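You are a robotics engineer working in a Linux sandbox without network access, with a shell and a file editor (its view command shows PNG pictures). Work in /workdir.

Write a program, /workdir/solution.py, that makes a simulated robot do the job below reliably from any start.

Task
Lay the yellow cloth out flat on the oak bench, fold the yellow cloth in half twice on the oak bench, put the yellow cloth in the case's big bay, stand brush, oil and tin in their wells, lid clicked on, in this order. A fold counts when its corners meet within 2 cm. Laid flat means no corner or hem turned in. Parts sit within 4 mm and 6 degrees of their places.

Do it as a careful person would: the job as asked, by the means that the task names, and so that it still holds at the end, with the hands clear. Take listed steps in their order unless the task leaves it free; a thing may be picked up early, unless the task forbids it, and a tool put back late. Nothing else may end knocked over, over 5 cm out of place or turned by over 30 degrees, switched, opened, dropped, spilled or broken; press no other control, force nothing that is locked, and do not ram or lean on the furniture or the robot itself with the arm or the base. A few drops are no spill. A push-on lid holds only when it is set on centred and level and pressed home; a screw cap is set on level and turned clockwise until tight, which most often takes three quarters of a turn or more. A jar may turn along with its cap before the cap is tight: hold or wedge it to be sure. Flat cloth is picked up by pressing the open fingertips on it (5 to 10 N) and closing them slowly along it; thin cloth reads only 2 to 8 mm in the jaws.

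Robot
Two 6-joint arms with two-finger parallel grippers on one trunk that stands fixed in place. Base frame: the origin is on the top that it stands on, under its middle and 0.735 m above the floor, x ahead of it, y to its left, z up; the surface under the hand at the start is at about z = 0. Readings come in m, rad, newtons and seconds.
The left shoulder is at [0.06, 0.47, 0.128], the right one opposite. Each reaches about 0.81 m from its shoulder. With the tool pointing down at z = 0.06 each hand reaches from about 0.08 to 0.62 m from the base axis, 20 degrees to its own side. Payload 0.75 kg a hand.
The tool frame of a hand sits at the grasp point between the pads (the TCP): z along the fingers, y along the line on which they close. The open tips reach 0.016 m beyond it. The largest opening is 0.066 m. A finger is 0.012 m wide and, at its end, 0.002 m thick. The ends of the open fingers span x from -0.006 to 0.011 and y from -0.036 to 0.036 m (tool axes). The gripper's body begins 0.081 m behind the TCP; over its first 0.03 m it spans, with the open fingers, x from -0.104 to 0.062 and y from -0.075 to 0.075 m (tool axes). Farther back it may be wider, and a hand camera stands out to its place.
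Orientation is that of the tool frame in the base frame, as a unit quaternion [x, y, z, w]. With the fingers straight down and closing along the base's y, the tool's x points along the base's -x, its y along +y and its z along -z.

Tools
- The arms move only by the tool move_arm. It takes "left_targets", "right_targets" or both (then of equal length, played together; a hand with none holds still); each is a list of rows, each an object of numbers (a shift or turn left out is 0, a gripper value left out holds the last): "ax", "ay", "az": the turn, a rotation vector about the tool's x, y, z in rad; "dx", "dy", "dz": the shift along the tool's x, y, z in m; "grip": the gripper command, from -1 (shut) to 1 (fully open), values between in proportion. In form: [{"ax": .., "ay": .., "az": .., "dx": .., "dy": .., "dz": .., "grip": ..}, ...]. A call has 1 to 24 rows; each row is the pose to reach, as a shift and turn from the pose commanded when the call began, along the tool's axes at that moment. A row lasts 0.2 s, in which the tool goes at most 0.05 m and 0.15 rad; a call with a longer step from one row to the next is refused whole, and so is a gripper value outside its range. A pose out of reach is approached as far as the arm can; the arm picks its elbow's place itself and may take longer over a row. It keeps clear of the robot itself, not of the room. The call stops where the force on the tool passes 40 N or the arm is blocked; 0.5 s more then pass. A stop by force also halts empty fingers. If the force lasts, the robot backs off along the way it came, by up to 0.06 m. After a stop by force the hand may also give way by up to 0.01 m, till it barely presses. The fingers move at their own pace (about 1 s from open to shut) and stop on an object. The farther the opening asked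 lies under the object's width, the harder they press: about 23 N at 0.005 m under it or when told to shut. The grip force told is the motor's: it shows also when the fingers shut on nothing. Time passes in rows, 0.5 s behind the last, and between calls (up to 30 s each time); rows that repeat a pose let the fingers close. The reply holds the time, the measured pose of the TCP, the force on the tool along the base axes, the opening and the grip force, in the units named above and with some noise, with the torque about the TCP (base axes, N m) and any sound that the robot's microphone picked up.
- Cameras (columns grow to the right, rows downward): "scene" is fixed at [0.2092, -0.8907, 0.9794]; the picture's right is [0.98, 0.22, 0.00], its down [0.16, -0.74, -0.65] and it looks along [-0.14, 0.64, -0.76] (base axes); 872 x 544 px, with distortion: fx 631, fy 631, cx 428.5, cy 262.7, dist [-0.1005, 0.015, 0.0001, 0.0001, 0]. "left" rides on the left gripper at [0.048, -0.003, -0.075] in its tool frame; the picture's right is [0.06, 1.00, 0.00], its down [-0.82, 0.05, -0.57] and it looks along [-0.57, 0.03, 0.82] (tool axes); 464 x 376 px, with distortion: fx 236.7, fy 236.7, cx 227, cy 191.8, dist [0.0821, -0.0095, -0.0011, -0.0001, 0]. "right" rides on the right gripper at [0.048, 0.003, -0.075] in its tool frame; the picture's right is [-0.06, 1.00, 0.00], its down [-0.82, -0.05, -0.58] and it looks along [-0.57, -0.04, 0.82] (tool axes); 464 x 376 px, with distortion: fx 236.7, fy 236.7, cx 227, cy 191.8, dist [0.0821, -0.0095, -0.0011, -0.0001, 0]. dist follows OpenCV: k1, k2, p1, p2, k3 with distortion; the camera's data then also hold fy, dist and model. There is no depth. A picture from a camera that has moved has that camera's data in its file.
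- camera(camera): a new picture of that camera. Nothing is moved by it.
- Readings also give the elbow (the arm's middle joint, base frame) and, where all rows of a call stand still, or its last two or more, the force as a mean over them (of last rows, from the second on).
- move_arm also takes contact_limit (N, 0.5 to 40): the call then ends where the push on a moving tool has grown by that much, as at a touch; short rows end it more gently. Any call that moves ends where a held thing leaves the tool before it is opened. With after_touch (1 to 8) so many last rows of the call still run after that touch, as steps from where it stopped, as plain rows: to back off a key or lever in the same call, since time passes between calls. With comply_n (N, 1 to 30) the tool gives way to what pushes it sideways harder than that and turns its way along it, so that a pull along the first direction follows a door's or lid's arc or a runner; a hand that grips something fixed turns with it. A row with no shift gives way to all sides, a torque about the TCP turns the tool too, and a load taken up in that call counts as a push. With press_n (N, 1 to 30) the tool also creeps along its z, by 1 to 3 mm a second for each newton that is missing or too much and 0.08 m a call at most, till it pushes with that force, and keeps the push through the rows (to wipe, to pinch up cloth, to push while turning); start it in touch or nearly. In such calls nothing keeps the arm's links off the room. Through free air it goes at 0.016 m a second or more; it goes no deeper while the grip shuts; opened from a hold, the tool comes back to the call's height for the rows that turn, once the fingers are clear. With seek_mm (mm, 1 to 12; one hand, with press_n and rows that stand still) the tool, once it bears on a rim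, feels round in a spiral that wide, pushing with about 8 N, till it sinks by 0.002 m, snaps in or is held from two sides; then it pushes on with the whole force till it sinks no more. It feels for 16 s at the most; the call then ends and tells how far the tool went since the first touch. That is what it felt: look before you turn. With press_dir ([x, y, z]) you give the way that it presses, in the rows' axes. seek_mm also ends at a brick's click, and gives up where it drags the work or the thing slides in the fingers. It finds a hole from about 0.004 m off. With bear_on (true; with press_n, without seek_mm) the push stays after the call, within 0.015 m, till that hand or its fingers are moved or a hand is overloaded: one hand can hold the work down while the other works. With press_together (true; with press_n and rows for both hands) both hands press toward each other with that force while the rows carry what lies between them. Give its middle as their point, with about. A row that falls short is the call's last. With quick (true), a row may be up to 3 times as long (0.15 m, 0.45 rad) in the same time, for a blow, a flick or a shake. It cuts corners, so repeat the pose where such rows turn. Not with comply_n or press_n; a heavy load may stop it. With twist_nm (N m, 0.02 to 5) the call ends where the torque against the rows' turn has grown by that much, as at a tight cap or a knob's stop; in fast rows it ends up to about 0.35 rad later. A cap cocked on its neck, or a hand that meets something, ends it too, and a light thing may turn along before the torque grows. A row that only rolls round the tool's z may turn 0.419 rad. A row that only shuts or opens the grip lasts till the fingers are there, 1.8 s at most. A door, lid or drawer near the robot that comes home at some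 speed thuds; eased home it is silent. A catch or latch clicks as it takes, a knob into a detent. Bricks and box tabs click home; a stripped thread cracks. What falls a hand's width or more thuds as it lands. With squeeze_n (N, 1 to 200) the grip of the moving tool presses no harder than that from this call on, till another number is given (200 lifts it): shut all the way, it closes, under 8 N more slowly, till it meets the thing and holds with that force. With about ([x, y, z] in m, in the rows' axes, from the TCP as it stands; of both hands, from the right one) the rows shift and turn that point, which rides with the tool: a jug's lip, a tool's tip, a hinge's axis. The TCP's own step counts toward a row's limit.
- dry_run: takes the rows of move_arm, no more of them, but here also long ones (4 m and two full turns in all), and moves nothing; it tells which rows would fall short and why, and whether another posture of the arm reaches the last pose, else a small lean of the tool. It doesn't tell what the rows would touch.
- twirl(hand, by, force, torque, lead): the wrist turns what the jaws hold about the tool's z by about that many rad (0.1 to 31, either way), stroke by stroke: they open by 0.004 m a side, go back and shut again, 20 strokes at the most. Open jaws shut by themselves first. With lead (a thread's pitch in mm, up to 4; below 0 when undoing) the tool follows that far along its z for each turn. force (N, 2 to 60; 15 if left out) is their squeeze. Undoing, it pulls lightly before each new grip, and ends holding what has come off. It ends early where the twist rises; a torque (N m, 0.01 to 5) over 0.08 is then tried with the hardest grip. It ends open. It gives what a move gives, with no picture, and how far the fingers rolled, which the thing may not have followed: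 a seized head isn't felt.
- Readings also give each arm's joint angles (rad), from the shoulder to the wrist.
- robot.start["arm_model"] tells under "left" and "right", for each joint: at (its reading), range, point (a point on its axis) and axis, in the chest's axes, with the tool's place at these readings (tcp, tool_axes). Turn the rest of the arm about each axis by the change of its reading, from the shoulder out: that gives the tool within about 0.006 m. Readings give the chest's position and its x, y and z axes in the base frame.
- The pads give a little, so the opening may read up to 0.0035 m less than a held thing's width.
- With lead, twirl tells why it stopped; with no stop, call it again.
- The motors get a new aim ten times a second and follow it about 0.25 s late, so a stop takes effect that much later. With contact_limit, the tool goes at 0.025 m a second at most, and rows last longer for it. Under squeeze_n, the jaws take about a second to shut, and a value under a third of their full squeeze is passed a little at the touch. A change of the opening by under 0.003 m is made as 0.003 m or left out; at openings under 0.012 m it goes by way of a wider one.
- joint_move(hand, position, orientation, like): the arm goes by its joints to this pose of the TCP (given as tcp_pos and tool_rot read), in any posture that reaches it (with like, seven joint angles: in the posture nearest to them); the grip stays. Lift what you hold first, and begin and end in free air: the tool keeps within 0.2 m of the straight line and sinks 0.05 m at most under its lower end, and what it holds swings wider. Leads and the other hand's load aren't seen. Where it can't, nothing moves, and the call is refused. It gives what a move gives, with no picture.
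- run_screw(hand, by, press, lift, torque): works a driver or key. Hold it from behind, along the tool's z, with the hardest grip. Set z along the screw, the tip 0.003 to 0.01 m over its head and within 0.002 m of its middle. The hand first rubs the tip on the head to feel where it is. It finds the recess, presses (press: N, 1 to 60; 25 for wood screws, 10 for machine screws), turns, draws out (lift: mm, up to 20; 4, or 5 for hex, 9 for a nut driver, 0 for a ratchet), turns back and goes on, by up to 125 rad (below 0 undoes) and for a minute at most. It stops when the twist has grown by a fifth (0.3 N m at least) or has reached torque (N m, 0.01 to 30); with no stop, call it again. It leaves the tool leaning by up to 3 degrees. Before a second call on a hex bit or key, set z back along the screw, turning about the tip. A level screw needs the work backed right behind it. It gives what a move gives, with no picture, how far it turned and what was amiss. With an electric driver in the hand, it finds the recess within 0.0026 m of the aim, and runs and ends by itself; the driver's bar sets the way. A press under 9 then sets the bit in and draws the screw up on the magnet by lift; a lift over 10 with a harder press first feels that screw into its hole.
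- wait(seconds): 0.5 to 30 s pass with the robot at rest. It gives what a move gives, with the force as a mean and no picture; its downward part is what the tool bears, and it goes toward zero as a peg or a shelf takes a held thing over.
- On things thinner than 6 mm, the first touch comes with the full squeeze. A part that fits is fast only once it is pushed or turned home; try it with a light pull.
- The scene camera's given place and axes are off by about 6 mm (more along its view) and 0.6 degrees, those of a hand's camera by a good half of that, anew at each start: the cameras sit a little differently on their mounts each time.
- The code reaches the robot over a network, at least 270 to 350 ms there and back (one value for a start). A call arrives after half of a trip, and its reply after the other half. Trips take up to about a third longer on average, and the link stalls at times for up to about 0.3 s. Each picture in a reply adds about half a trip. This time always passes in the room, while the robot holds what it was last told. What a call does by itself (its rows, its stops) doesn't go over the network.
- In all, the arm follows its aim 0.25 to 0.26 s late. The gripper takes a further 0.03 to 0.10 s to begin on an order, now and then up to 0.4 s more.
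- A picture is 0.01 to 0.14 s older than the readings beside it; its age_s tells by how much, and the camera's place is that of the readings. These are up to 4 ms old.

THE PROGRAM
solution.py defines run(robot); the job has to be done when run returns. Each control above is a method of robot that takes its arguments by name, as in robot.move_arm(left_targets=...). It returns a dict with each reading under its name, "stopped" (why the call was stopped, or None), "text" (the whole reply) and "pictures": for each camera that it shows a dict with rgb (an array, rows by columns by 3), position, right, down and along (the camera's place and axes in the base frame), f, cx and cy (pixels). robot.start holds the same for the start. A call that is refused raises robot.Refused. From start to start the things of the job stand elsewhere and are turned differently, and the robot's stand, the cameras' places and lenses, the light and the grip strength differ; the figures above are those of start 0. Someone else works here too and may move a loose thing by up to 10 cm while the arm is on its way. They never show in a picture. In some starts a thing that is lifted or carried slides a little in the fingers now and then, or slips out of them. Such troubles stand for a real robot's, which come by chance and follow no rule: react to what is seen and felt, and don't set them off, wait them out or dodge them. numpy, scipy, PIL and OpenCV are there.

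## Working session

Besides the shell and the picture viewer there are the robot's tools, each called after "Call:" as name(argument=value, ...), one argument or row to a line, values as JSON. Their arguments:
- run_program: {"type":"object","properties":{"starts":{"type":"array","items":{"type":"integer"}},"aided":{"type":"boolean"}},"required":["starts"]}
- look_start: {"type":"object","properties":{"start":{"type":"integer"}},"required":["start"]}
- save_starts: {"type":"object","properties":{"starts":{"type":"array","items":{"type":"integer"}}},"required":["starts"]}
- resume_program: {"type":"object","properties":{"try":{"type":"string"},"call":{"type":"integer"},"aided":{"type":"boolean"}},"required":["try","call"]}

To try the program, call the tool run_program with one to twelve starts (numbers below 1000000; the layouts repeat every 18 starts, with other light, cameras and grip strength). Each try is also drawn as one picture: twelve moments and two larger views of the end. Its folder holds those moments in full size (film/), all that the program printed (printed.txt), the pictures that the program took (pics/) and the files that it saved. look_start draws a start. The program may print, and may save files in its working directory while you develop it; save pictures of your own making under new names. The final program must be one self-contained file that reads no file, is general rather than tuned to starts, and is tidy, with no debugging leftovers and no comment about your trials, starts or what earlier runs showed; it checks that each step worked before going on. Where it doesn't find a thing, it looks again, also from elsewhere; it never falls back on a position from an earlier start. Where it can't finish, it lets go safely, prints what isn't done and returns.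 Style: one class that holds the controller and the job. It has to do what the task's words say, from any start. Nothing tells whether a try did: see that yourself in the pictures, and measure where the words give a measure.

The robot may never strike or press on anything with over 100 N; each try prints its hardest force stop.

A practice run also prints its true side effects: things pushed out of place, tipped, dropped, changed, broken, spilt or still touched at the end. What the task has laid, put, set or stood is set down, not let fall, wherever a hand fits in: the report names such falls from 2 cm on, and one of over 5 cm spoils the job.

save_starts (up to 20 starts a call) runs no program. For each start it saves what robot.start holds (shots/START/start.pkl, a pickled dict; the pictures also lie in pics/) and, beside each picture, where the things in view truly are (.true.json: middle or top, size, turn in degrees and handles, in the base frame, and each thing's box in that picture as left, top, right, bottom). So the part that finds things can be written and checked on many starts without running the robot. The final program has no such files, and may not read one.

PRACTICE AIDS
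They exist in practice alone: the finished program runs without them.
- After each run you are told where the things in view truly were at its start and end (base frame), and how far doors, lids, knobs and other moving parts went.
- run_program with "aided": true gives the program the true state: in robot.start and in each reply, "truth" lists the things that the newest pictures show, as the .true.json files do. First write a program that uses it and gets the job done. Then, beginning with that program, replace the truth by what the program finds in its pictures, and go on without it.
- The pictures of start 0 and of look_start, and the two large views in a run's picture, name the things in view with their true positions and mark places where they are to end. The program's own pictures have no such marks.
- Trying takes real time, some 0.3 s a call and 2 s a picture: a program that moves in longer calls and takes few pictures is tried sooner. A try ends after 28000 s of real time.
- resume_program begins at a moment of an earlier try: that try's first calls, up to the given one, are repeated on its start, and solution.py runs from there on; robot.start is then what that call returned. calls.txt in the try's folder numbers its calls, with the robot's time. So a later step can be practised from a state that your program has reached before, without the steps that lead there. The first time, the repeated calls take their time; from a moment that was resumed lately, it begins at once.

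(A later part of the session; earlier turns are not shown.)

```bash
cd /workdir/dev; cat parts/00_head.py parts/10_motion.py
```

```text
"""Lay out and fold the cloth, then pack cloth, brush, oil and tin into the care case.

The joint readings are off by some degrees, so the program first calibrates both arms and all
cameras on the case. From then on every pose is the true pose of the middle between the fingertips.
"""
from itertools import combinations, product
from types import SimpleNamespace

import cv2
import numpy as np
from scipy.ndimage import gaussian_filter1d, map_coordinates, minimum_filter1d
from scipy.optimize import least_squares
from scipy.spatial.transform import Rotation

HANDS = ("left", "right")
UP = np.array([0.0, 0.0, 1.0])

# The robot.
TIP = np.array([0.003, 0.0, 0.016])  # middle between the fingertips, tool frame
OPEN = 0.066
FINGERS_DOWN = np.diag([-1.0, 1.0, -1.0])
VIEW_ANGLE = 0.38  # between the fingers' direction and the camera's best line of sight
ELBOW_LIMIT = 0.555  # the bench stands in a corner: an elbow's y stays under this
# Balls (x, y, z, radius; from the fingertips, tool axes) that enclose a gripper.
GRIPPER = np.array([[0, 0, -0.014, 0.018], [0.047, 0, -0.098, 0.018], [-0.085, 0, -0.125, 0.034], [-0.04, 0, -0.135, 0.025],
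                    [0, 0, -0.16, 0.04], [0, 0, -0.215, 0.045]]
                   + [[0, side * y, z, radius] for side in (1, -1) for y, z, radius in
                      ((0.022, -0.04, 0.026), (0.03, -0.075, 0.027), (0.052, -0.108, 0.028), (0.018, -0.112, 0.033))])
MAST_RADIUS = 0.05  # the trunk's mast stands on the origin
SHOULDERS = {"left": np.array([0.06, 0.47]), "right": np.array([0.06, -0.47])}
# Spread of an arm's errors: joint offsets, base shift, turn and shift of the camera on its mount.
ARM_SPREAD = np.r_[np.radians([2, 1, 1, 3, 2, 2]), [0.005] * 3, [0.007] * 3, [0.004] * 3]
SCENE_SPREAD = np.r_[[0.012] * 3, [0.008] * 3]

# The bench.
BACK_WALL = 0.61
BENCH_MIDDLE, BENCH_HALF = np.array([0.19, 0.03]), np.array([0.35, 0.57])  # of the part where things may stand
# Where (x, y, yaw) the left hand looks for the things from; the right one's places are mirrored.
LOOKOUTS = ((0.25, 0.25, -1.6), (0.25, 0.2, 1.6), (0.3, 0.35, 0.8), (0.25, 0.1, 0.8), (0.35, 0.4, -2.8), (0.15, 0.25, -2.8),
            (0.25, 0.2, -2.0), (0.3, 0.35, 0.4), (0.35, 0.15, -0.8))
STORE_SPOTS = [np.array(spot) for spot in product(np.arange(0.28, 0.49, 0.025), (0.4, 0.45, 0.5))]
RELAY_SPOTS = ((0.22, -0.02), (0.3, 0.0), (0.2, 0.06), (0.3, 0.05))  # which both hands reach

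# The case in its own frame: x points from the wells to the big bay.
CASE_HALF = (0.158, 0.114)
CASE_WALL, CASE_RIM, CASE_FLOOR, CASE_BLOCK = 0.004, 0.031, 0.004, 0.020
BAY_MIDDLE, BAY_HALF = np.array([0.047, 0.0, CASE_FLOOR]), np.array([0.107, 0.11])
WELLS = {"brush": (-0.1115, -0.068, 0.022), "oil": (-0.1115, -0.005, 0.016), "tin": (-0.1115, 0.065, 0.027)}

# The things: radius, height, and the height and width at which the fingertips take them. They are known by their level rims:
# height, radius, the arc that shows (rad, to both sides of the camera) and the tone inside. `base` shows when they are held.
THINGS = {"tin": SimpleNamespace(radius=0.026, height=0.025, hold=0.017, width=0.052,
                                 rims=((0.025, 0.0244, 0.1, 1.45, "wax"), (0.025, 0.0244, 1.7, 3.05, "wax")),
                                 base=((0.0, 0.026, 0.05, 0.9, "bright"),)),
          "lid": SimpleNamespace(radius=0.0285, height=0.012, hold=0.004, width=0.057,
                                 rims=((0.012, 0.0281, 0.1, 1.45, "blue"), (0.012, 0.0281, 1.7, 3.05, "blue")),
                                 base=((0.012, 0.0281, 0.05, 1.0, "blue"),)),
          "oil": SimpleNamespace(radius=0.015, height=0.080, hold=0.035, width=0.030,
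                                 rims=((0.08, 0.009, 1.3, 3.05, "grey"), (0.05, 0.0147, 1.2, 1.9, "amber")),
                                 base=((0.0, 0.015, 0.05, 0.9, "yellow"),)),
          "brush": SimpleNamespace(radius=0.021, height=0.064, hold=0.04, width=0.027,
                                   rims=((0.0157, 0.021, 0.05, 0.6, "wood"), (0.0157, 0.021, 0.6, 1.1, "wood"),
                                         (0.0, 0.0208, 0.05, 1.0, "bristle")),
                                   base=((0.0157, 0.021, 0.05, 0.9, "bright"),))}
LID_SEAT = 0.016  # of the lid's lower rim over the tin's foot, once it has clicked

# The cloth.
LAYER, PRESSED_LAYER = 0.002, 0.00115  # its thickness
ROUNDS = 14  # of spreading and folding, at the most
CLOTH_SPOT = np.array([0.29, 0.04])  # the middle of the bench, where both hands reach
MAP_RANGE = ((-0.1, 0.63), (-0.42, 0.48))  # of the bench, mapped at 1 mm
# Hand positions (x, z) that lay hanging cloth down toward the robot and away from it; the hem is dragged straight first.
LAY_NEAR = ((0.55, 0.335), (0.52, 0.3), (0.39, 0.25), (0.31, 0.19), (0.225, 0.09), (0.18, 0.03), (0.165, 0.012))
LAY_FAR = ((0.11, 0.335), (0.125, 0.3), (0.25, 0.252), (0.32, 0.19), (0.405, 0.09), (0.45, 0.025), (0.475, 0.011))
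CORNER_SPOTS = (-0.008, 0.006, 0.02)  # where a released corner is pressed flat, outward of the pinch
# The folds: their direction, the layers held, the hands' senses, and how far the left hand ends behind and inside the corner beneath.
FOLDS = (SimpleNamespace(way=0.0, layers=1, senses=(-1, 1), opening=0.042, inset=(0.029, 0.016), apart=0.3),
         SimpleNamespace(way=-np.pi / 2, layers=2, senses=(1, -1), opening=0.042, inset=(0.028, 0.018), apart=0.55))
# How far the carried corners are from their goal, and how high, as they come down.
FOLD_ARC = ((0.139, 0.12), (0.094, 0.11), (0.062, 0.09), (0.034, 0.062), (0.006, 0.036))
TURNING_POINT = 0.128  # x to which the flat cloth is drawn before its first fold
NIP = 0.0


class Unfinished(Exception):
    """A step could not be done."""


def turn(vector):
    """Rotation matrix of a rotation vector."""
    return cv2.Rodrigues(np.asarray(vector, float))[0]


def turn_of(matrix):
    """Rotation vector of a rotation matrix."""
    return Rotation.from_matrix(matrix).as_rotvec()


def about_y(angle):
    c, s = np.cos(angle), np.sin(angle)
    return np.array([[c, 0, s], [0, 1, 0], [-s, 0, c]])


def about_z(angle):
    c, s = np.cos(angle), np.sin(angle)
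    return np.array([[c, -s, 0], [s, c, 0], [0, 0, 1]])


def unit(vector):
    vector = np.asarray(vector, float)
    return vector / (np.linalg.norm(vector, axis=-1, keepdims=True) + 1e-12)


def norm(vector):
    return np.linalg.norm(vector, axis=-1)


def heading(vector):
    return float(np.arctan2(vector[1], vector[0]))


def along(angle):
    return np.array([np.cos(angle), np.sin(angle)])


def wrap(angle):
    return (angle + np.pi) % (2 * np.pi) - np.pi


def at(xy, z):
    return np.array([xy[0], xy[1], z], float)


def hand_down(yaw, lean=(0.0, 0.0)):
    """Fingers down and closing across `yaw`, which the camera faces; `lean` tips them that way (rad)."""
    return turn([lean[1], -lean[0], 0.0]) @ about_z(yaw) @ FINGERS_DOWN


def hand_viewing(tip, target, yaw):
    """A hand at `tip` whose camera has `target` in the clear part of its picture, short of the fingers."""
    way = np.asarray(target) - tip
    aside = VIEW_ANGLE - np.arctan2(0.048, norm(way) + 0.091)
    return hand_down(yaw, unit(way[:2]) * np.arctan2(norm(way[:2]), -way[2])) @ about_y(aside)


def project(view, points):
    """Pixels at which a view shows points of the base frame."""
    local = (np.asarray(points, float) - view.pos) @ view.rot
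    depth = np.maximum(local[..., 2], 1e-3)
    x, y = local[..., 0] / depth, local[..., 1] / depth
    r2 = np.minimum(x * x + y * y, 3.0)
    k1, k2, p1, p2, k3 = view.dist
    radial = 1 + r2 * (k1 + r2 * (k2 + r2 * k3))
    u = x * radial + 2 * p1 * x * y + p2 * (r2 + 2 * x * x)
    v = y * radial + 2 * p2 * x * y + p1 * (r2 + 2 * y * y)
    return np.stack([view.lens[0, 0] * u + view.lens[0, 2], view.lens[1, 1] * v + view.lens[1, 2]], -1)


def on_plane(view, pixels, z):
    """Points at height z that a view shows at these pixels."""
    flat = cv2.undistortPoints(np.asarray(pixels, float).reshape(-1, 1, 2), view.lens, view.dist).reshape(-1, 2)
    rays = np.c_[flat, np.ones(len(flat))] @ view.rot.T
    return view.pos + rays * ((z - view.pos[2]) / np.minimum(rays[:, 2], -1e-3))[:, None]


def sample(image, pixels, outside=0.0):
    return map_coordinates(image, [pixels[..., 1], pixels[..., 0]], order=1, cval=outside, output=np.float32)


def in_picture(view, pixels, margin=3):
    height, width = view.rgb.shape[:2]
    return ((pixels > margin) & (pixels < [width - 1 - margin, height - 1 - margin])).all(-1)


def grid(x_range, y_range, step, z):
    """Points of a level plane as an array [ix, iy, 3]."""
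    x, y = np.meshgrid(np.arange(*x_range, step), np.arange(*y_range, step), indexing="ij")
    return np.stack([x, y, np.full_like(x, z)], -1)


def around(point, reach, step):
    """Level points in a square round a point."""
    span = (-reach, reach + step / 2)
    return point + grid(span, span, step, 0.0).reshape(-1, 3)


def ramp(values, zero, one):
    return np.clip((values - zero) / (one - zero), 0, 1)


def disc(radius):
    return cv2.getStructuringElement(cv2.MORPH_ELLIPSE, (2 * radius + 1, 2 * radius + 1))


def edge_line(start, end, outward, count):
    """Points along a straight edge, its direction there, and the way to its outer side."""
    points = np.linspace(start, end, count)
    return np.stack([points, np.tile(unit(np.subtract(end, start)), (count, 1)), np.tile(outward, (count, 1))])


def edge_ring(middle, radius, count):
    """The same for a level circle."""
    angles = np.linspace(0, 2 * np.pi, count, endpoint=False)
    outward = np.c_[np.cos(angles), np.sin(angles), np.zeros(count)]
    return np.stack([middle + radius * outward, np.cross(UP, outward), outward])


def find_edges(view, edges, image, reach, least, gate=None):
    """Where `image` rises most toward the outer side of each model edge point, within `reach` pixels.

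    Returns which points were found, their pixels and the edge normals in the picture.
    """
    points, tangents, outward = edges
    pixels = project(view, points)
    ways = unit(project(view, points + 1e-3 * tangents) - pixels)
    normals = np.c_[-ways[:, 1], ways[:, 0]]
    normals *= np.sign(((project(view, points + 1e-3 * outward) - pixels) * normals).sum(1))[:, None]
    steps = np.arange(-reach, reach + 0.1, 0.5)
    across = normals[:, None]
    spots = pixels[:, None] + across * steps[:, None]
    rise = (sample(image, spots + across) - sample(image, spots - across)) * in_picture(view, spots)
    if gate is not None:
        rise *= gate(spots, across)
    rows, best = np.arange(len(points)), rise.argmax(1)
    inner = np.clip(best, 1, len(steps) - 2)
    before, peak, after = (rise[rows, inner + k] for k in (-1, 0, 1))
    shift = steps[inner] + 0.5 * np.clip(0.5 * (before - after) / np.minimum(before - 2 * peak + after, -1e-6), -1, 1)
    found = (best == inner) & (peak > least) & (before > 0) & (after > 0) & ((points - view.pos) @ view.rot[:, 2] > 0.02)
    return found, pixels + normals * shift[:, None], normals


def balls(tip, rotation):
    return tip + GRIPPER[:, :3] @ rotation.T


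def hands_gap(one, another):
    """Clear distance between two grippers at these poses."""
    return (norm(balls(*one)[:, None] - balls(*another)) - GRIPPER[:, 3] - GRIPPER[:, 3:]).min()


def room_gap(tip, rotation):
    """Clear distance of a gripper from the mast, the shoulders and the wall behind the bench."""
    middles = balls(tip, rotation)
    body = tip + rotation @ [-0.021, 0.0, -0.11]
    local = (np.array([at(shoulder, min(body[2], 0.19)) for shoulder in SHOULDERS.values()]) - body) @ rotation
    return min((np.minimum(norm(middles[:, :2]) - MAST_RADIUS, BACK_WALL - middles[:, 0]) - GRIPPER[:, 3]).min(),
               norm(np.maximum(np.abs(local) - [0.083, 0.075, 0.015], 0.0)).min() - 0.062)


def finger_points(tip, rotation, opening):
    """Points on the outer sides of the fingers."""
    outline = np.array([[x, side * (opening / 2 + y), z] for side in (1, -1) for x in (-0.006, 0.006)
                        for y, z in ((0.002, 0.0), (0.014, -0.011), (0.026, -0.021), (0.036, -0.03), (0.045, -0.038))])
    return tip + outline @ rotation.T


def other(hand):
    return HANDS[hand == "left"]


def map_points(cells):
    """Base-frame x, y of (row, column) cells of the bench's map."""
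    return np.asarray(cells) * 0.001 + [MAP_RANGE[0][0], MAP_RANGE[1][0]]


def resample(outline, step=0.001):
    """A closed outline with evenly spaced points."""
    closed = np.vstack([outline, outline[:1]])
    run = np.r_[0, np.cumsum(norm(np.diff(closed, axis=0)))]
    even = np.arange(0, run[-1], step)
    return np.c_[np.interp(even, run, closed[:, 0]), np.interp(even, run, closed[:, 1])]


def tip_angles(outline, reach):
    """Inner angle at each point of an anticlockwise outline, between the points `reach` steps before and after."""
    ahead, behind = np.roll(outline, -reach, 0) - outline, np.roll(outline, reach, 0) - outline
    return np.arctan2(cross(ahead, behind), (ahead * behind).sum(1)) % (2 * np.pi)


def cloth_tip(point, inward, layers=1, pointed=True, score=0.0, opening=0.042):
    """A place on the cloth's outline to pinch at, with the outer finger coming down `outside` beyond it."""
    return SimpleNamespace(point=point, inward=inward, layers=layers, pointed=pointed, score=score,
                           opening=opening, outside=0.01)


def cross(a, b):
    return a[..., 0] * b[..., 1] - a[..., 1] * b[..., 0]


class Job:
    """The controller and the job."""

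    def __init__(self, robot):
        self.robot = robot
        self.reading = robot.start
        self.arms = {hand: self.describe_arm(hand) for hand in HANDS}
        self.errors = {"left": np.zeros(15), "right": np.zeros(15), "scene": np.zeros(6)}
        self.sightings = []
        self.wood = {}
        self.case = None
        self.places = {}
        self.feet = {}
        self.packed = []
        self.heap = None
        self.retry = False
        self.heard = ""
        self.done = []
        self.missed = []
        self.chance = np.random.default_rng(0)
        self.last_round = SimpleNamespace(points=[], edge=False, area=0.0)
        self.floor = dict.fromkeys(HANDS, 0.0)

    # ------------------------------------------------------------------ kinematics

    def describe_arm(self, hand):
        """Link sizes, joint ranges, camera mount and command state of one arm."""
        model = self.robot.start["arm_model"][hand]
        points = np.array(model["point"])
        sense = np.sign(model["axis"][0][2])
        upper = points[3] - points[1]
        crank = np.arcsin(upper[:2] @ along(sense * model["at"][0]) / norm(upper)) - model["at"][1]
        zero = np.array([0, crank, -crank, 0, 0, 0])
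        position, rotation = self.read_tool(hand)
        picture = self.robot.start["pictures"][hand]
        camera_axes = np.column_stack([picture["right"], picture["down"], picture["along"]])
        return SimpleNamespace(
< truncated lines 327-360 >
..., 1)), np.arctan2(rest[2, 1], -rest[2, 0])])

    def true_tool(self, hand, angles, errors):
        position, rotation = self.forward(hand, angles + errors[:6])
        return position + errors[6:9], rotation

    def pose(self, hand):
        """True pose of the fingertips."""
        position, rotation = self.true_tool(hand, self.inverse(hand, *self.read_tool(hand)), self.errors[hand])
        return position + rotation @ TIP, rotation

    def angles_for(self, hand, tip, rotation):
        """Joint readings at which the fingertips truly have this pose."""
        errors = self.errors[hand]
        return self.inverse(hand, tip - rotation @ TIP - errors[6:9], rotation) - errors[:6]

    def slack(self, hand, tip, rotation):
        """How far (rad) this pose keeps the joints from their ends, the arm from a stretch, the elbow from the room."""
        arm = self.arms[hand]
        angles = self.angles_for(hand, tip, rotation)
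        elbow = arm.shoulder[1] + arm.links[0] * np.sin(angles[0]) * np.sin(angles[1])
        return min((angles - arm.limits[:, 0]).min(), (arm.limits[:, 1] - angles).min(),
                   angles[2] - 0.3, angles[4] - 0.2, 1.7 - abs(angles[3]), (ELBOW_LIMIT - elbow) / arm.links[0] + 0.05)

    def reachable(self, hand, tip, rotation, margin=0.1):
        """This rotation, leant to or from the shoulder as far as the arm needs it to hold the fingertips there."""
        axis = np.cross(unit(at(np.asarray(tip)[:2] - SHOULDERS[hand], 0.0)), UP)
        best = (-np.inf, rotation)
        for lean, side in product(np.arange(0, 1.0, 0.05), (1, -1)):
            leant = turn(side * lean * axis) @ rotation
            best = max(best, (self.slack(hand, tip, leant), leant), key=lambda entry: entry[0])
            if best[0] > margin:
                break
        return best[1]

    def upright(self, hand, tip, yaw, lean=(0.0, 0.0)):
        """Fingers as nearly down as the arm can hold them there."""
        return self.reachable(hand, tip, hand_down(yaw, lean))

    def opening(self, hand):
        return self.reading[f"{hand}_opening"]

    # ------------------------------------------------------------------ motion

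    def call(self, control, **arguments):
        reply = getattr(self.robot, control)(**arguments)
        if "left_tcp_pos" in reply:
            self.reading = reply
            self.heard += reply["text"].partition("heard:")[2]
        return reply

    def between(self, hand, start, end, count):
        """`count` poses on the straight way from one pose to another; big turns follow the joints."""
        first, last = self.angles_for(hand, *start), self.angles_for(hand, *end)
        change = turn_of(start[1].T @ end[1])
        poses = []
        for share in np.arange(1, count + 1) / count:
            if abs(last[5] - first[5]) > 2.0 or norm(change) > 2.0:
                rotation = self.true_tool(hand, first + share * (last - first), self.errors[hand])[1]
            else:
                rotation = start[1] @ turn(share * change)
            poses.append((start[0] + share * (end[0] - start[0]), rotation))
        return poses

    def rows_needed(self, hand, start, end, step):
        rotations = [start[1]] + [rotation for _, rotation in self.between(hand, start, end, 6)]
        sweep = 6 * max(norm(turn_of(a.T @ b)) for a, b in zip(rotations, rotations[1:]))
        return max(1, int(np.ceil(max(norm(end[0] - start[0]) / step, sweep / 0.125))))

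    def command_for(self, hand, angles, before):
        """Pose to command so that the soft joints, coming from `before`, end at `angles`."""
        arm = self.arms[hand]
        arm.drift = np.clip(arm.drift + (angles - before) / 0.004, -1, 1)
        out = np.sin(angles[1])
        sag = np.array([0, 0.013 + 0.014 * out, 0.007, 0, 0, 0])
        friction = np.array([0.002, 0.011 + 0.007 * out, 0.005, 0.001, 0.002, 0.002])
        return self.forward(hand, angles - sag + friction * arm.drift)

    def move(self, ways, step=0.04, free=True, **options):
        """Take the hands together through waypoints: {hand: [(tip, rotation[, opening]), ...]}.

        `free` says that nothing holds the hands back (or along which axes): what they end off by is fed into the next move.
        Returns why the move stopped early, or None.
        """
        poses = {hand: [self.pose(hand)] for hand in ways}
        openings = {hand: [] for hand in ways}
        for points in zip(*ways.values()):
            ends = {hand: (np.asarray(point[0], float), point[1]) for hand, point in zip(ways, points)}
            count = max(self.rows_needed(hand, poses[hand][-1], ends[hand], step) for hand in ways)
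            for hand, point in zip(ways, points):
                poses[hand] += self.between(hand, poses[hand][-1], ends[hand], count)
                openings[hand] += [point[2] if len(point) > 2 else None] * count
        commands = {}
        for hand in ways:
            angles = [self.angles_for(hand, *pose) for pose in poses[hand]]
            commands[hand] = [(*self.command_for(hand, now, before), opening)
                              for before, now, opening in zip(angles, angles[1:], openings[hand])]
            self.arms[hand].goal = poses[hand][-1]
        stopped = self.send(commands, **options)
        if not stopped:
            for hand in ways:
                arm = self.arms[hand]
                off = (self.pose(hand)[0] - arm.goal[0]) * free
                if norm(off) < 0.03:
                    arm.command = (arm.command[0] + 0.7 * off, arm.command[1])
        return stopped

    def send(self, commands, **options):
        """Play commanded TCP poses {hand: [(position, rotation, opening), ...]} as rows of move_arm."""
        rows = {hand: [] for hand in commands}
        last = {hand: self.arms[hand].command for hand in commands}
        for targets in zip(*commands.values()):
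            changes = {hand: (target[0] - last[hand][0], turn_of(last[hand][1].T @ target[1]))
                       for hand, target in zip(commands, targets)}
            count = max(int(max(norm(shift) / 0.048, norm(spin) / 0.145)) + 1 for shift, spin in changes.values())
            for hand, target in zip(commands, targets):
                shift, spin = changes[hand]
                rows[hand] += [(last[hand][0] + shift * k / count, last[hand][1] @ turn(spin * k / count), target[2])
                               for k in range(1, count + 1)]
                last[hand] = target[:2]
        total = len(next(iter(rows.values())))
        size = int(np.ceil(total / np.ceil(total / 22)))
        for first in range(0, total, size):
            part = {hand: rows[hand][first:first + size] for hand in rows}
            reply = self.call("move_arm", **options,
                              **{f"{hand}_targets": [self.row(hand, *row) for row in part[hand]] for hand in part})
            for hand in part:
                self.track_command(hand, part[hand], reply)
            if reply["stopped"] or "hand out of reach" in reply["text"]:
                return reply["stopped"] or "out of reach"
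        return None

    def row(self, hand, position, rotation, opening):
        origin, axes = self.arms[hand].command
        values = np.r_[axes.T @ (position - origin), turn_of(axes.T @ rotation)]
        row = dict(zip(("dx", "dy", "dz", "ax", "ay", "az"), values.tolist()))
        if opening is not None:
            row["grip"] = float(np.clip(2 * opening / OPEN - 1, -1, 1))
        return row

    def track_command(self, hand, rows, reply):
        """Keep track of the commanded pose, which the readings do not tell."""
        arm = self.arms[hand]
        if f"{hand} hand out of reach" in reply["text"]:
            arm.command = self.read_tool(hand)
        elif reply["stopped"]:
            position, rotation = self.read_tool(hand)
            corners = [arm.command] + [row[:2] for row in rows]
            passed = [(a[0] + share * (b[0] - a[0]), a[1] @ turn(share * turn_of(a[1].T @ b[1])))
                      for a, b in zip(corners, corners[1:]) for share in np.linspace(0, 1, 9)]
            nearest = min(passed, key=lambda pose: norm(pose[0] - position) + 0.1 * norm(turn_of(pose[1].T @ rotation)))
            arm.command = nearest if norm(nearest[0] - position) < 0.02 else (position, rotation)
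        else:
            arm.command = rows[-1][:2]

    def go(self, hand, *points, **options):
        """One hand through waypoints."""
        return self.move({hand: list(points)}, **options)

    def route(self, hand, start, end, height):
        """Waypoints from one pose to another: up to `height`, round the shoulder, and down."""
        shoulder = SHOULDERS[hand]
        ways = [tip[:2] - shoulder for tip, _ in (start, end)]
        first, last = (np.array([norm(way), heading(way), max(tip[2], height)]) for way, (tip, _) in zip(ways, (start, end)))
        count = max(1, int(np.ceil(max(norm(ways[1] - ways[0]) / 0.12, abs(last[1] - first[1]) / 0.35))))
        points = []
        for (radius, angle, z), (_, turned) in zip(np.linspace(first, last, count + 1),
                                                   [start] + self.between(hand, start, end, count)):
            point = at(shoulder + radius * along(angle), z)
            points.append((point, self.reachable(hand, point, turned, 0.05)))
        return points[int(start[0][2] > height - 0.005):len(points) - int(end[0][2] > height - 0.005)] + [end]

    def clearance(self, points, spare=None):
        """Least distance of points from the case, the heap of cloth and the things on the bench, but for `spare`.

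        A fourth column makes the points balls of that radius.
        """
        points, radii = points[:, :3], points[:, 3:].sum(1)
        gaps = [np.maximum(norm(points[:, :2] - foot[:2]) - THINGS[name].radius, points[:, 2] - foot[2] - THINGS[name].height) - radii
                for name, foot in self.feet.items() if name != spare and (name, spare) != ("tin", "lid")]
        if self.case is not None:
            local = np.abs((points - at(self.case, 0.0)) @ about_z(self.case[2]))
            outside = (local[:, :2] - CASE_HALF).max(1)
            gaps.append(np.minimum(np.maximum(np.abs(outside + CASE_WALL / 2) - CASE_WALL / 2, points[:, 2] - CASE_RIM),
                                   np.maximum(outside, points[:, 2] - CASE_FLOOR)) - radii)
        if self.heap is not None:
            cells = (points[:, :2] - map_points((0, 0))) * 1000
            gaps.append(np.maximum(np.maximum(sample(self.heap, cells[:, ::-1], 1.0), points[:, 2] - 0.035) - radii, 0.002))
        return min((gap.min() for gap in gaps), default=1.0)

    def things_gap(self, tip, rotation, opening, spare=None):
        """The clearance of a gripper."""
        return min(self.clearance(np.c_[balls(tip, rotation), GRIPPER[:, 3]][1:], spare),
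                   self.clearance(finger_points(tip, rotation, opening), spare))

    def way_gap(self, hand, points):
        """Least clearance of a hand, once under way, along these waypoints."""
        there = self.pose(other(hand))
        poses = [self.pose(hand)]
        for point in points:
            poses += self.between(hand, poses[-1], point, 3)
        return min(min(hands_gap(pose, there) - 0.01, room_gap(*pose), self.things_gap(*pose, OPEN),
                       self.slack(hand, *pose) + 0.01) for pose in poses[1:])

    def travel(self, hand, tip, rotation, opening=None, height=0.14, **options):
        """One hand to a pose, over whatever stands on the bench and round the other hand."""
        start, end = self.pose(hand), (np.asarray(tip, float), rotation)
        way = self.route(hand, start, end, height)
        gap = self.way_gap(hand, way)
        wanted = min(0.012, self.way_gap(hand, [start]), hands_gap(end, self.pose(other(hand))) - 0.01,
                     room_gap(*end), self.things_gap(*end, OPEN)) - 0.003
        for reach, rise, angle in product((0.07, 0.14), (0.02, 0.1), np.arange(8) * np.pi / 4):
            if gap >= wanted:
                break
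            shift = at(reach * along(angle), rise)
            leave, arrive = (start[0] + shift, start[1]), (end[0] + shift, end[1])
            for detour in ([leave] + self.route(hand, leave, end, height), self.route(hand, start, arrive, height) + [end]):
                gap, way = max((gap, way), (self.way_gap(hand, detour), detour), key=lambda entry: entry[0])
        if gap < wanted:
            self.note("tight way", hand, round(gap, 3), start[0], end[0], np.min([[hands_gap(p, self.pose(other(hand))), room_gap(*p), self.things_gap(*p, OPEN), self.slack(hand, *p)] for p in way], axis=0), self.angles_for(hand, *start), self.angles_for(hand, *end))
        return self.go(hand, *[(*point, opening) for point in way], **options)

    def settle(self, *hands, within=0.001, tries=3):
        """Trim the hands onto their goals."""
        for _ in range(tries):
            off = [hand for hand in hands if norm(self.pose(hand)[0] - self.arms[hand].goal[0]) > within]
            if not off:
                return
            self.move({hand: [self.arms[hand].goal] for hand in off})

    def descend(self, hand, depth, step=0.002, push=3.5, trimmed=0.0):
        """Lower a hand from its goal in small steps until it bears with this force, or lags as if it did.

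        For the first `trimmed` metres it is steered sideways too.
        """
        tip, rotation = self.arms[hand].goal
        forces, lags = [], []
        for drop in np.arange(step, depth + step / 2, step):
            stopped = self.go(hand, (tip - drop * UP, rotation), free=np.array([1, 1, 0]) * (drop < trimmed))
            forces.append(self.reading[f"{hand}_force"][2])
            lags.append(self.pose(hand)[0][2] - tip[2] + drop)
            friction = np.clip(np.median(forces[:3]), 4.5, 12.0)
            if stopped or forces[-1] > friction + push or lags[-1] > min(lags) + 0.0008 * push:
                break
        self.note("descend", hand, np.round(forces, 0), np.round(np.array(lags) * 1000, 1)[-4:], self.pose(hand)[0])

    def set_jaws(self, hands, openings, **options):
        """Run the jaws through these openings while the hands keep their commanded poses."""
        return self.send({hand: [(*self.arms[hand].command, opening) for opening in openings] for hand in hands},
                         **options)

    def sync(self, hand):
        """Make the commanded pose known by a joint move to where the hand is."""
        arm = self.arms[hand]
        position, rotation = self.read_tool(hand)
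        joints = np.insert((self.inverse(hand, position, rotation) - arm.zero) * arm.signs, 2, 0.0)
        try:
            self.call("joint_move", hand=hand, position=position.tolist(),
                      orientation=Rotation.from_matrix(rotation).as_quat().tolist(), like=joints.tolist())
        except self.robot.Refused:
            pass
        arm.command = (position, rotation)
        arm.goal = self.pose(hand)
```

```bash
cd /workdir/dev; cat parts/30_cloth_see.py parts/40_cloth_do.py
```

```text
    # ------------------------------------------------------------------ seeing the cloth

    def map_cloth(self, views, z=0.003):
        """The cloth's outline from above, as these views show it, or None."""
        points = grid(*MAP_RANGE, 0.001, z)
        total, weights, close = (np.zeros(points.shape[:2], np.float32) for _ in range(3))
        for view in views:
            pixels = project(view, points)
            rays = view.pos - points
            steep = rays[..., 2] / norm(rays)
            seen = in_picture(view, pixels) & (sample(view.robot, pixels) < 0.5) & (rays @ view.rot[:, 2] < 0)
            weight = seen * steep**8 / rays[..., 2] ** 3
            total += weight * sample(view.yellowness - view.redness, pixels)
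            weights += weight
            if view.camera in HANDS:
                close = np.maximum(close, seen * steep)
        yellow = total / (weights + 1e-9)
        count, labels = cv2.connectedComponents(cv2.morphologyEx((yellow > 0.34).astype(np.uint8), cv2.MORPH_OPEN, disc(1)))
        strong = np.bincount(labels[yellow > 0.55], minlength=count)
        strong[0] = 0
        if strong.max() < 3000:
            return None
        parts = np.isin(labels, np.flatnonzero((strong > 150) & (strong > 0.4 * np.bincount(labels.ravel()))))
        joined = cv2.morphologyEx((parts | (labels == strong.argmax())).astype(np.uint8), cv2.MORPH_CLOSE, disc(3))
        border = max(cv2.findContours(joined, cv2.RETR_EXTERNAL, cv2.CHAIN_APPROX_NONE)[0], key=cv2.contourArea)
        mask = cv2.fillPoly(np.zeros_like(joined), [border], 1)
        outline = resample(gaussian_filter1d(map_points(border[:, 0, ::-1]), 1.2, axis=0, mode="wrap"))
        area = cross(outline, np.roll(outline, -1, 0)).sum() / 2
        rim = cv2.morphologyEx(mask, cv2.MORPH_GRADIENT, disc(8))
        return SimpleNamespace(outline=outline if area > 0 else outline[::-1], area=abs(area), mask=mask, views=views,
                               middle=map_points(np.argwhere(mask).mean(0)), unseen=rim & (close < 0.8))

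    def look_down(self, hand, spot, height):
        """A view of a spot from above it; the other hand makes room."""
        tip = at(spot, height)
        toward = heading(spot - SHOULDERS[hand])
        choices = [(tip - at(back * along(toward), 0.0), toward + shift) for back in np.arange(0.0, 0.25, 0.03)
                   for shift in (0.0, 0.8, -0.8)]
        poses = [(point, hand_viewing(point, at(spot, 0.0), yaw)) for point, yaw in choices]
        pose = next((pose for pose in poses if self.slack(hand, *pose) > 0.05 and room_gap(*pose) > 0.01), None)
        if pose is None:
            return None
        self.make_room(other(hand), pose)
        self.travel(hand, *pose, OPEN)
        return self.look(hand)

    def make_room(self, hand, pose):
        """Park this hand if it is near a pose that the other one is to take."""
        if hands_gap(self.pose(hand), pose) < 0.12 or norm(self.pose(hand)[0][:2] - pose[0][:2]) < 0.3:
            self.park(hand)

    def survey_cloth(self, spot=None, z=0.003):
        """Map the cloth, looking down on it until all of its outline is seen."""
        views = [self.look("scene")]
        cloth = self.map_cloth(views, z)
        spots = [cloth.middle] if spot is None and cloth else [] if spot is None else [spot]
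        spots += [CLOTH_SPOT + [0.0, y] for y in (0.0, 0.2, -0.2)]
        for _ in range(6):
            hand = "left" if spots[0][1] > -0.03 else "right"
            view = self.look_down(hand, spots.pop(0), 0.27)
            views += [view] if view else []
            cloth = self.map_cloth(views, z)
            if cloth:
                count, _, stats, middles = cv2.connectedComponentsWithStats(cloth.unseen)
                if count == 1 or stats[1:, 4].max() < 150:
                    break
                spots = [map_points(middles[1 + stats[1:, 4].argmax(), ::-1])]
            elif not spots:
                break
        if cloth is None:
            raise Unfinished("the cloth was not found")
        return cloth

    def cloth_tips(self, cloth):
        """Tips of the outline: place, way inward, and how much each looks like a true corner."""
        outline = cloth.outline
        fine, middle, coarse = (tip_angles(outline, reach) for reach in (7, 15, 30))
        blend = fine + middle + 0.5 * coarse
        tips = []
        for k in np.flatnonzero((blend == minimum_filter1d(blend, 41, mode="wrap")) & (middle < 2.6)):
            ahead, behind = (unit(outline[(k + step) % len(outline)] - outline[k]) for step in (28, -28))
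            inward = heading(ahead) + coarse[k] / 2
            score = -2.0 * max(0, fine[k] - 1.8) - 1.5 * max(0, middle[k] - 1.75) - max(0, abs(coarse[k] - 1.55) - 0.25)
            tips.append(cloth_tip(outline[k], wrap(inward), pointed=middle[k] < 2.1, score=score))
        return tips

    def fit_box(self, cloth):
        """The outline as a four-sided figure: its corners, and how far the outline strays from it."""
        outline = cloth.outline
        corners = cv2.boxPoints(cv2.minAreaRect((outline * 1000).astype(np.float32))).astype(float) / 1000
        if cross(corners[1] - corners[0], corners[2] - corners[1]) < 0:
            corners = corners[::-1]
        marks = [int(norm(outline - corner).argmin()) for corner in corners]
        lines, bulge = [], 0.0
        for start, end in zip(marks, np.roll(marks, -1)):
            side = np.roll(outline, -start, 0)[:(end - start) % len(outline)]
            if len(side) < 40:
                return None
            line = cv2.fitLine(side[12:-12].astype(np.float32), cv2.DIST_L1, 0, 1e-4, 1e-4).ravel().astype(float)
            lines.append((line[2:], line[:2]))
            bulge = max(bulge, np.abs(cross(line[:2], side[12:-12] - line[2:])).max())
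        corners = np.array([p + d * cross(q - p, e) / (cross(d, e) + 1e-9)
                            for (p, d), (q, e) in zip(lines, lines[-1:] + lines[:-1])])
        return SimpleNamespace(corners=corners, tips=outline[marks], bulge=bulge,
                               sides=norm(np.roll(corners, -1, 0) - corners),
                               blunt=np.array([norm(outline - corner).min() for corner in corners]),
                               points=minimum_filter1d(tip_angles(outline, 10), 13, mode="wrap")[marks])

    # ------------------------------------------------------------------ handling the cloth

    def press_way(self, hand):
        """The way to press, in the rows' axes, so that the soft arm pushes straight down."""
        arm = self.arms[hand]
        outward = unit(self.pose(hand)[0][:2] - SHOULDERS[hand])
        return (arm.command[1].T @ unit(at(-0.3 * outward, -1.0))).tolist()

    def holds_cloth(self, *hands):
        return all(NIP + 0.0004 < self.opening(hand) < 0.02 for hand in hands)

    def plan_bite(self, hand, tip, sense, avoid=None, floor=0.0):
        """A pinch at a tip of the cloth's outline: one finger beside the cloth, the other on it; or None.

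        The hand tilts about its closing line where it must.
        """
        waist = heading(tip.point - SHOULDERS[hand])
        yaw = waist + wrap(tip.inward + sense * np.pi / 2 - waist)
        for tilt in (0.0, 0.15, -0.15, 0.3, -0.3, 0.4, -0.4, 0.5, -0.5, 0.6, -0.6):
            bite = SimpleNamespace(**vars(tip), yaw=yaw, tilt=tilt)
            self.aim_bite(bite, bite.point, bite.layers)
            poses = [(at(xy, floor + z), bite.rotation) for xy, z in ((bite.spot, 0.0), (bite.spot, 0.05), (bite.grip, 0.0))]
            if self.things_gap(*poses[0], bite.opening) > 0.005 and all(
                    self.slack(hand, *pose) > 0.05 and room_gap(*pose) > 0.012
                    and (avoid is None or hands_gap(pose, avoid) > 0.015) for pose in poses):
                return bite
        return None

    @staticmethod
    def aim_bite(bite, point, layers):
        """Set where the jaws come down and end, and how they roll as they close, so that the outer finger scrapes the bench."""
        bite.point = point
        bite.spot, bite.grip = (point + (share * bite.opening - bite.outside) * along(bite.inward) for share in (0.5, 1.0))
        bite.openings = np.linspace(bite.opening, NIP, int(bite.opening / 0.006) + 1)
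        rolls = (layers - 0.7) * PRESSED_LAYER / np.clip(bite.openings, 0.015, bite.opening - bite.outside - 0.006)
        bite.rotations = [hand_down(bite.yaw, bite.tilt * along(bite.yaw) + roll * (bite.outside > 0) * along(bite.inward))
                          for roll in rolls]
        bite.rotation = bite.rotations[0]

    def plan_bites(self, tips, senses):
        """Pinches for both hands (left, right), with a pose in which the left one waits for the right; or None."""
        left, free = self.plan_bite("left", tips[0], senses[0]), self.plan_bite("right", tips[1], senses[1])
        if not left or not free:
            return None
        tip, toward = at(left.grip, 0.016), heading(tips[1].point - tips[0].point)
        best = None
        for lean, aside in [(0.0, 0.0), *product((0.35, 0.55, 0.75), (0.0, 0.6, -0.6, 1.1, -1.1))]:
            waiting = self.upright("left", tip, left.yaw, lean * along(toward + aside))
            clear = self.slack("left", tip, waiting) > 0.05 and min(room_gap(tip, waiting), self.things_gap(tip, waiting, 0.0)) > 0.01
            right = clear and self.plan_bite("right", tips[1], senses[1], (tip, waiting))
            cost = right and abs(left.tilt) + abs(right.tilt) + 0.2 * lean
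            if right and (best is None or cost < best.cost):
                best = SimpleNamespace(left=left, right=right, waiting=waiting, cost=cost)
                if abs(right.tilt) <= abs(free.tilt):
                    break
        return best

    def sight_tip(self, hand, bite):
        """Where the hovering hand sees the tip that it is to pinch, or None."""
        view = self.look(hand)
        band = 0.018 if bite.pointed else 0.003
        points = at(bite.point, 0.0) + grid((-0.03, 0.04), (-band, band + 0.0005), 0.001, LAYER) @ about_z(bite.inward).T
        yellow = sample(view.yellowness - view.redness, project(view, points)) > 0.34
        inside = np.flatnonzero(np.convolve(yellow.any(1), np.ones(8), "valid") == 8)
        if not len(inside):
            return None
        first = inside[0]
        if first == 0:
            return None if yellow[0].mean() > 0.5 else bite.point
        return points[first, int(round(np.nonzero(yellow[first:first + 3])[1].mean())), :2]

    def nip(self, hand, bite, floor=0.0):
        """Press the open fingertips down, close them toward the inner one and lift a little; says whether they hold cloth."""
        spot, rotation, opening = bite.spot, bite.rotation, bite.opening
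        heights = (floor + 0.035, floor + 0.007 + PRESSED_LAYER * bite.layers)
        if self.go(hand, *[(at(spot, z), rotation, opening) for z in heights], step=0.008):
            return False
        position, axes = self.arms[hand].command
        rows = [(position + at((opening - now) / 2 * along(bite.inward), 0.0) - (turned - rotation) @ TIP,
                 turned @ rotation.T @ axes, now) for turned, now in zip(bite.rotations, bite.openings)]
        if self.send({hand: rows[:1] * 4 + rows + rows[-1:] * 5}, press_n=8, press_dir=self.press_way(hand)):
            self.set_jaws([hand], [NIP] * 3)
        self.st(hand, 'closed')
        self.floor[hand] = self.pose(hand)[0][2] - floor - PRESSED_LAYER * bite.layers - 0.005 * abs(bite.tilt)
        self.go(hand, *[(at(bite.grip, floor + 0.02), rotation)] * 2)
        self.note("pinch", hand, bite.point, "yaw", round(bite.yaw, 2), "tilt", bite.tilt, self.holds_cloth(hand), self.opening(hand))
        if self.holds_cloth(hand):
            return True
        self.set_jaws([hand], [0.02] * 2)
        return False

    def pinch(self, hand, bite):
        """Look at a tip of the cloth from close above and take it, in up to three ways."""
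        for again, extra in enumerate((0.0, -1.0, 1.5)):
            if self.travel(hand, at(bite.spot, 0.0) - 0.06 * bite.rotation[:, 2], bite.rotation, OPEN,
                           height=0.04 if again else 0.09):
                return False
            point = self.sight_tip(hand, bite)
            self.note("sighted", hand, None if point is None else ((point - bite.point) * 1000).round())
            if point is None:
                return False
            bite.opening += 0.004 * bool(again)
            self.aim_bite(bite, point, bite.layers + extra)
            if self.nip(hand, bite):
                return True
        return False

    def take(self, bites):
        """Pinch with the left hand and then with the right; if either fails, both let go."""
        self.make_room("right", (at(bites.left.spot, 0.05), bites.left.rotation))
        for hand, bite in zip(HANDS, (bites.left, bites.right)):
            if not self.pinch(hand, bite):
                self.missed.append(bite.point)
                self.let_go(hand)
                if hand == "right":
                    self.set_down("left")
                return False
            if hand == "left":
                self.go("left", (at(bite.grip, 0.016), bites.waiting))
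        return True

    def left_behind(self, hand, bite):
        """Whether the raised hand sees a layer that still lies where it pinched."""
        view = self.look(hand)
        pixels = project(view, at(bite.point, 0.0) + grid((0.002, 0.02), (-0.012, 0.012), 0.002, LAYER) @ about_z(bite.inward).T)
        seen = in_picture(view, pixels) & (sample(view.robot, pixels) < 0.5)
        yellow = sample(view.yellowness - view.redness, pixels) > 0.34
        self.note("left behind", hand, seen.mean().round(2), (yellow & seen).sum() / max(1, seen.sum()))
        return (yellow & seen).sum() > 0.3 * max(seen.sum(), 20)

    def hang(self, bites, middle, span, yaws):
        """Lift the pinched cloth until it hangs from both hands, side by side over `middle`."""
        left, right = bites.left.grip, bites.right.grip
        start, angle, apart = (left + right) / 2, heading(left - right), norm(left - right)
        first = {"left": bites.left.yaw, "right": bites.right.yaw}
        self.move_pair(*[self.pair(start + share * (middle - start), apart + share * (span - apart), z,
                                   {hand: first[hand] + share * (yaws[hand] - first[hand]) for hand in HANDS},
                                   angle + share * wrap(np.pi / 2 - angle))
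                         for share, z in ((0.0, 0.05), (0.1, 0.13), (0.35, 0.22), (0.7, 0.3), (1.0, 0.34))], step=0.03)

    def set_down(self, *hands):
        """Lower these hands to the bench and let the cloth go."""
        self.move({hand: [(at(self.pose(hand)[0], 0.012), self.pose(hand)[1])] for hand in hands}, step=0.02)
        self.let_go(*hands)

    def let_go(self, *hands, rise=0.08):
        """Open the jaws a little where they are and draw the hands back."""
        self.set_jaws(hands, [min(OPEN, max(self.opening(hand) for hand in hands) + 0.014)] * 2)
        poses = {hand: self.pose(hand) for hand in hands}
        self.move({hand: [(tip - 0.025 * rotation[:, 2] + z * UP, rotation) for z in (0.005, rise)]
                   for hand, (tip, rotation) in poses.items()}, step=0.015)

    def let_go_flat(self, outward, layers, spots=CORNER_SPOTS, floor=0.0):
        """Let go of flaps that are to fall {hand: outward}, and press out the arches which the pinches leave behind them.

        The inner fingers stay where they are as the jaws open. `spots` are how far outward the shut fingertips then press.
        """
        grips = {hand: self.pose(hand) for hand in outward}

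        def visit(stops, **options):
            ways = {hand: [] for hand in grips}
            for hand, (out, z, opening) in product(grips, stops):
                tip = at(grips[hand][0][:2] + out * outward[hand], floor + self.floor[hand] + z)
                ways[hand].append((tip, self.reachable(hand, tip, grips[hand][1]), opening))
            self.move(ways, **options)

        stack = LAYER * layers
        visit([(out, stack + 0.009, opening) for out, opening in ((0.002, 0.012), (0.008, 0.018), (0.013, 0.024), (0.014, 0.024))], step=0.01)
        self.C("opened")
        visit([(0.02, stack + 0.02, 0.024), (0.036, stack + 0.024, 0.024), (0.03, 0.055, 0.024)], step=0.008)
        self.C("released")
        visit([(spots[0], 0.055, 0.0)] * 2)
        for spot in spots:
            visit([(spot, z, 0.0) for z in (stack + 0.018, stack + 0.006, stack / 2 - 0.002, stack / 2 - 0.002, stack + 0.018)],
                  step=0.008, free=False)
            self.C("ironed")
        visit([(spots[-1], 0.07, 0.02)])
        [self.pic(hand, 'ironed') for hand in grips if layers > 1]

    def pair(self, middle, span, z, yaws, angle=np.pi / 2, lean=(0.0, 0.0), least=0.0):
        """Poses of both hands, `span` apart with the left one toward `angle`, leaning apart as far as needed or by `least`."""
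        best = (-np.inf, None)
        for apart, both in product(np.arange(least, 0.75, 0.07), (0.0, 0.1, 0.2, 0.3)):
            poses = {}
            for hand, side in zip(HANDS, (1, -1)):
                tip = at(middle + side * span / 2 * along(angle), z)
                poses[hand] = (tip, self.upright(hand, tip, yaws[hand], lean - (both + side * apart) * along(angle)))
            gap = min(hands_gap(*poses.values()) - 0.025, *(room_gap(*pose) - 0.015 for pose in poses.values()))
            best = max(best, (gap - 0.01 * apart, poses), key=lambda entry: entry[0])
            if gap > 0:
                return poses
        return best[1]

    def move_pair(self, *pairs, **options):
        return self.move({hand: [pair[hand] for pair in pairs] for hand in HANDS}, **options)

    # ------------------------------------------------------------------ laying the cloth flat

    def fetch(self, cloth):
        """Pinch the cloth wherever one hand gets at it, and lay it down in the middle of the bench."""
        cells = np.argwhere(cv2.erode(cloth.mask, disc(25)) if cloth.area > 0.015 else cloth.mask)
        for point in map_points(self.chance.permutation(cells)[:60]):
            hand = "left" if point[1] > 0.0 else "right"
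            local = (at(point, 0.0) - at(self.case, 0.0)) @ about_z(self.case[2])
            in_bay = (np.abs(local - BAY_MIDDLE)[:2] < BAY_HALF - 0.03).all()
            tip = cloth_tip(point, heading(cloth.middle - point), layers=2)
            tip.opening, tip.outside = 0.055, -0.001
            bites = [self.plan_bite(hand, tip, sense, floor=0.011 * in_bay) for sense in (1, -1)]
            bite = next((bite for bite in bites if bite), None)
            if bite and (in_bay or not self.ground(at(point, 0.0))):
                break
        else:
            raise Unfinished("the cloth lies where the hands cannot take it")
        self.park(other(hand))
        self.travel(hand, at(bite.spot, 0.08), bite.rotation, OPEN)
        if self.nip(hand, bite, 0.007 * in_bay):
            away = unit(CLOTH_SPOT - bite.grip if norm(CLOTH_SPOT - bite.grip) > 0.1 else [-1.0, 0.0])
            tips = [at(bite.grip, 0.15), at((bite.grip + CLOTH_SPOT) / 2 - 0.05 * away, 0.3)] + [
                at(CLOTH_SPOT + ahead * away, z) for ahead, z in ((-0.07, 0.3), (0.0, 0.18), (0.06, 0.07), (0.09, 0.025))]
            self.go(hand, *[(tip, self.upright(hand, tip, bite.yaw)) for tip in tips], step=0.025)
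        self.let_go(hand)

    def plan_spread(self, tips, middle):
        """How the hands take these two tips (left, right) and turn to lay the cloth by them, or None."""
        across = tips[0].point - tips[1].point
        side = np.sign(cross(middle - tips[1].point, across))
        swing = wrap(np.pi / 2 - heading(across))
        plans = []
        for senses in product((1, -1), repeat=2):
            bites = self.plan_bites(tips, senses)
            if bites:
                yaws = {hand: bite.yaw + swing + np.clip(wrap(heading([side, -sign]) - bite.inward - swing), -0.9, 0.9)
                        for hand, bite, sign in zip(HANDS, (bites.left, bites.right), (1, -1))}
                roll = max(abs(yaws["left"] + 1), abs(yaws["right"] - 1))
                if roll < 2.45:
                    plans.append(SimpleNamespace(bites=bites, yaws=yaws, side=side, tips=tips,
                                                 cost=0.6 * bites.cost + 0.1 * roll + 0.5 * max(0, abs(swing) - 1.3)))
        return min(plans, key=lambda plan: plan.cost, default=None)

    def choose_spread(self, cloth):
        """The best two tips to spread the cloth by: like corners, an edge's length apart and on one side of it."""
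        last = self.last_round
        gained = cloth.area > last.area + 0.012
        tips = self.cloth_tips(cloth)
        for tip in tips:
            if any(norm(tip.point - point) < 0.05 for point in last.points):
                tip.score += -1.5 if not gained else 0.1 if last.edge else -0.5
            tip.score += 0.2 * self.chance.random() - sum(norm(tip.point - point) < 0.03 for point in self.missed[-4:])
            if last.edge and cloth.area < 0.058:
                tip.opening, tip.outside = 0.05, -0.008
        rated = []
        for two in combinations(tips, 2):
            two = sorted(two, key=lambda tip: -tip.point[1])
            across = two[0].point - two[1].point
            offsets = cross(unit(across), cloth.outline - two[1].point)
            beyond = min(offsets.max(), -offsets.min())
            if norm(across) > 0.12:
                rated.append((two[0].score + two[1].score - 10 * beyond
                              - 5 * max(0, 0.29 - norm(across)) - 30 * max(0, norm(across) - 0.33), two))
        plans = []
        for rating, two in sorted(rated, key=lambda entry: -entry[0]):
            if plans and rating < max(score for score, _ in plans):
                break
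            for order in (two, two[::-1]):
                plan = self.plan_spread(order, cloth.middle) if order[0].point[1] > order[1].point[1] - 0.08 else None
                if plan:
                    plans.append((rating - plan.cost, plan))
        return max(plans, key=lambda entry: entry[0], default=(0, None))[1]

    def stretch(self, middle, span, z, yaws):
        """Draw the hands apart until the soft arms lag because the cloth is taut; returns the taut length."""
        least = 0.003
        while span < 0.335 and self.holds_cloth(*HANDS):
            span += 0.012
            self.move_pair(self.pair(middle, span, z, yaws), step=0.004, free=False)
            lag = span - norm(self.pose("left")[0] - self.pose("right")[0])
            least = min(least, max(lag, 0.0))
            if lag - least > 0.006:
                return span - 1.8 * lag
        return span

    def spread(self, cloth, plan):
        """Take two tips, lift the cloth, stretch it and lay it down while drawing it along the bench."""
        if not self.take(plan.bites):
            return
        span = min(norm(plan.bites.left.grip - plan.bites.right.grip), 0.27)
        middle = CLOTH_SPOT + [0.06 * plan.side, 0.0]
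        self.hang(plan.bites, middle, span, plan.yaws)
        span = self.stretch(middle, span, 0.34, plan.yaws)
        self.C(f"span {span:.3f} {self.opening('left')} {self.opening('right')}")
        y = CLOTH_SPOT[1] + max(0.0, span - 0.28) / 2
        stages = LAY_NEAR if plan.side > 0 else LAY_FAR
        holding = [hand for hand in HANDS if self.holds_cloth(hand)]
        if len(holding) == 1:
            hand, = holding
            self.park(other(hand))
            tips = [np.array([x, y, z]) for x, z in stages]
            self.go(hand, *[(tip, self.upright(hand, tip, plan.yaws[hand])) for tip in tips], step=0.025)
        elif holding:
            self.move_pair(*[self.pair(np.array([x, y]), span, z, plan.yaws, lean=np.array([2.5 * max(0, x - 0.48), 0.0]))
                             for x, z in stages], step=0.02)
        edge = self.holds_cloth(*HANDS) and 0.245 < span < 0.305
        self.missed = []
        self.last_round = SimpleNamespace(points=[self.pose(hand)[0][:2] for hand in holding], edge=edge, area=cloth.area)
        if edge:
            self.let_go_flat({hand: unit([-plan.side, side]) for hand, side in zip(HANDS, (1, -1))}, 1)
        else:
            self.let_go(*(holding or HANDS))
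```

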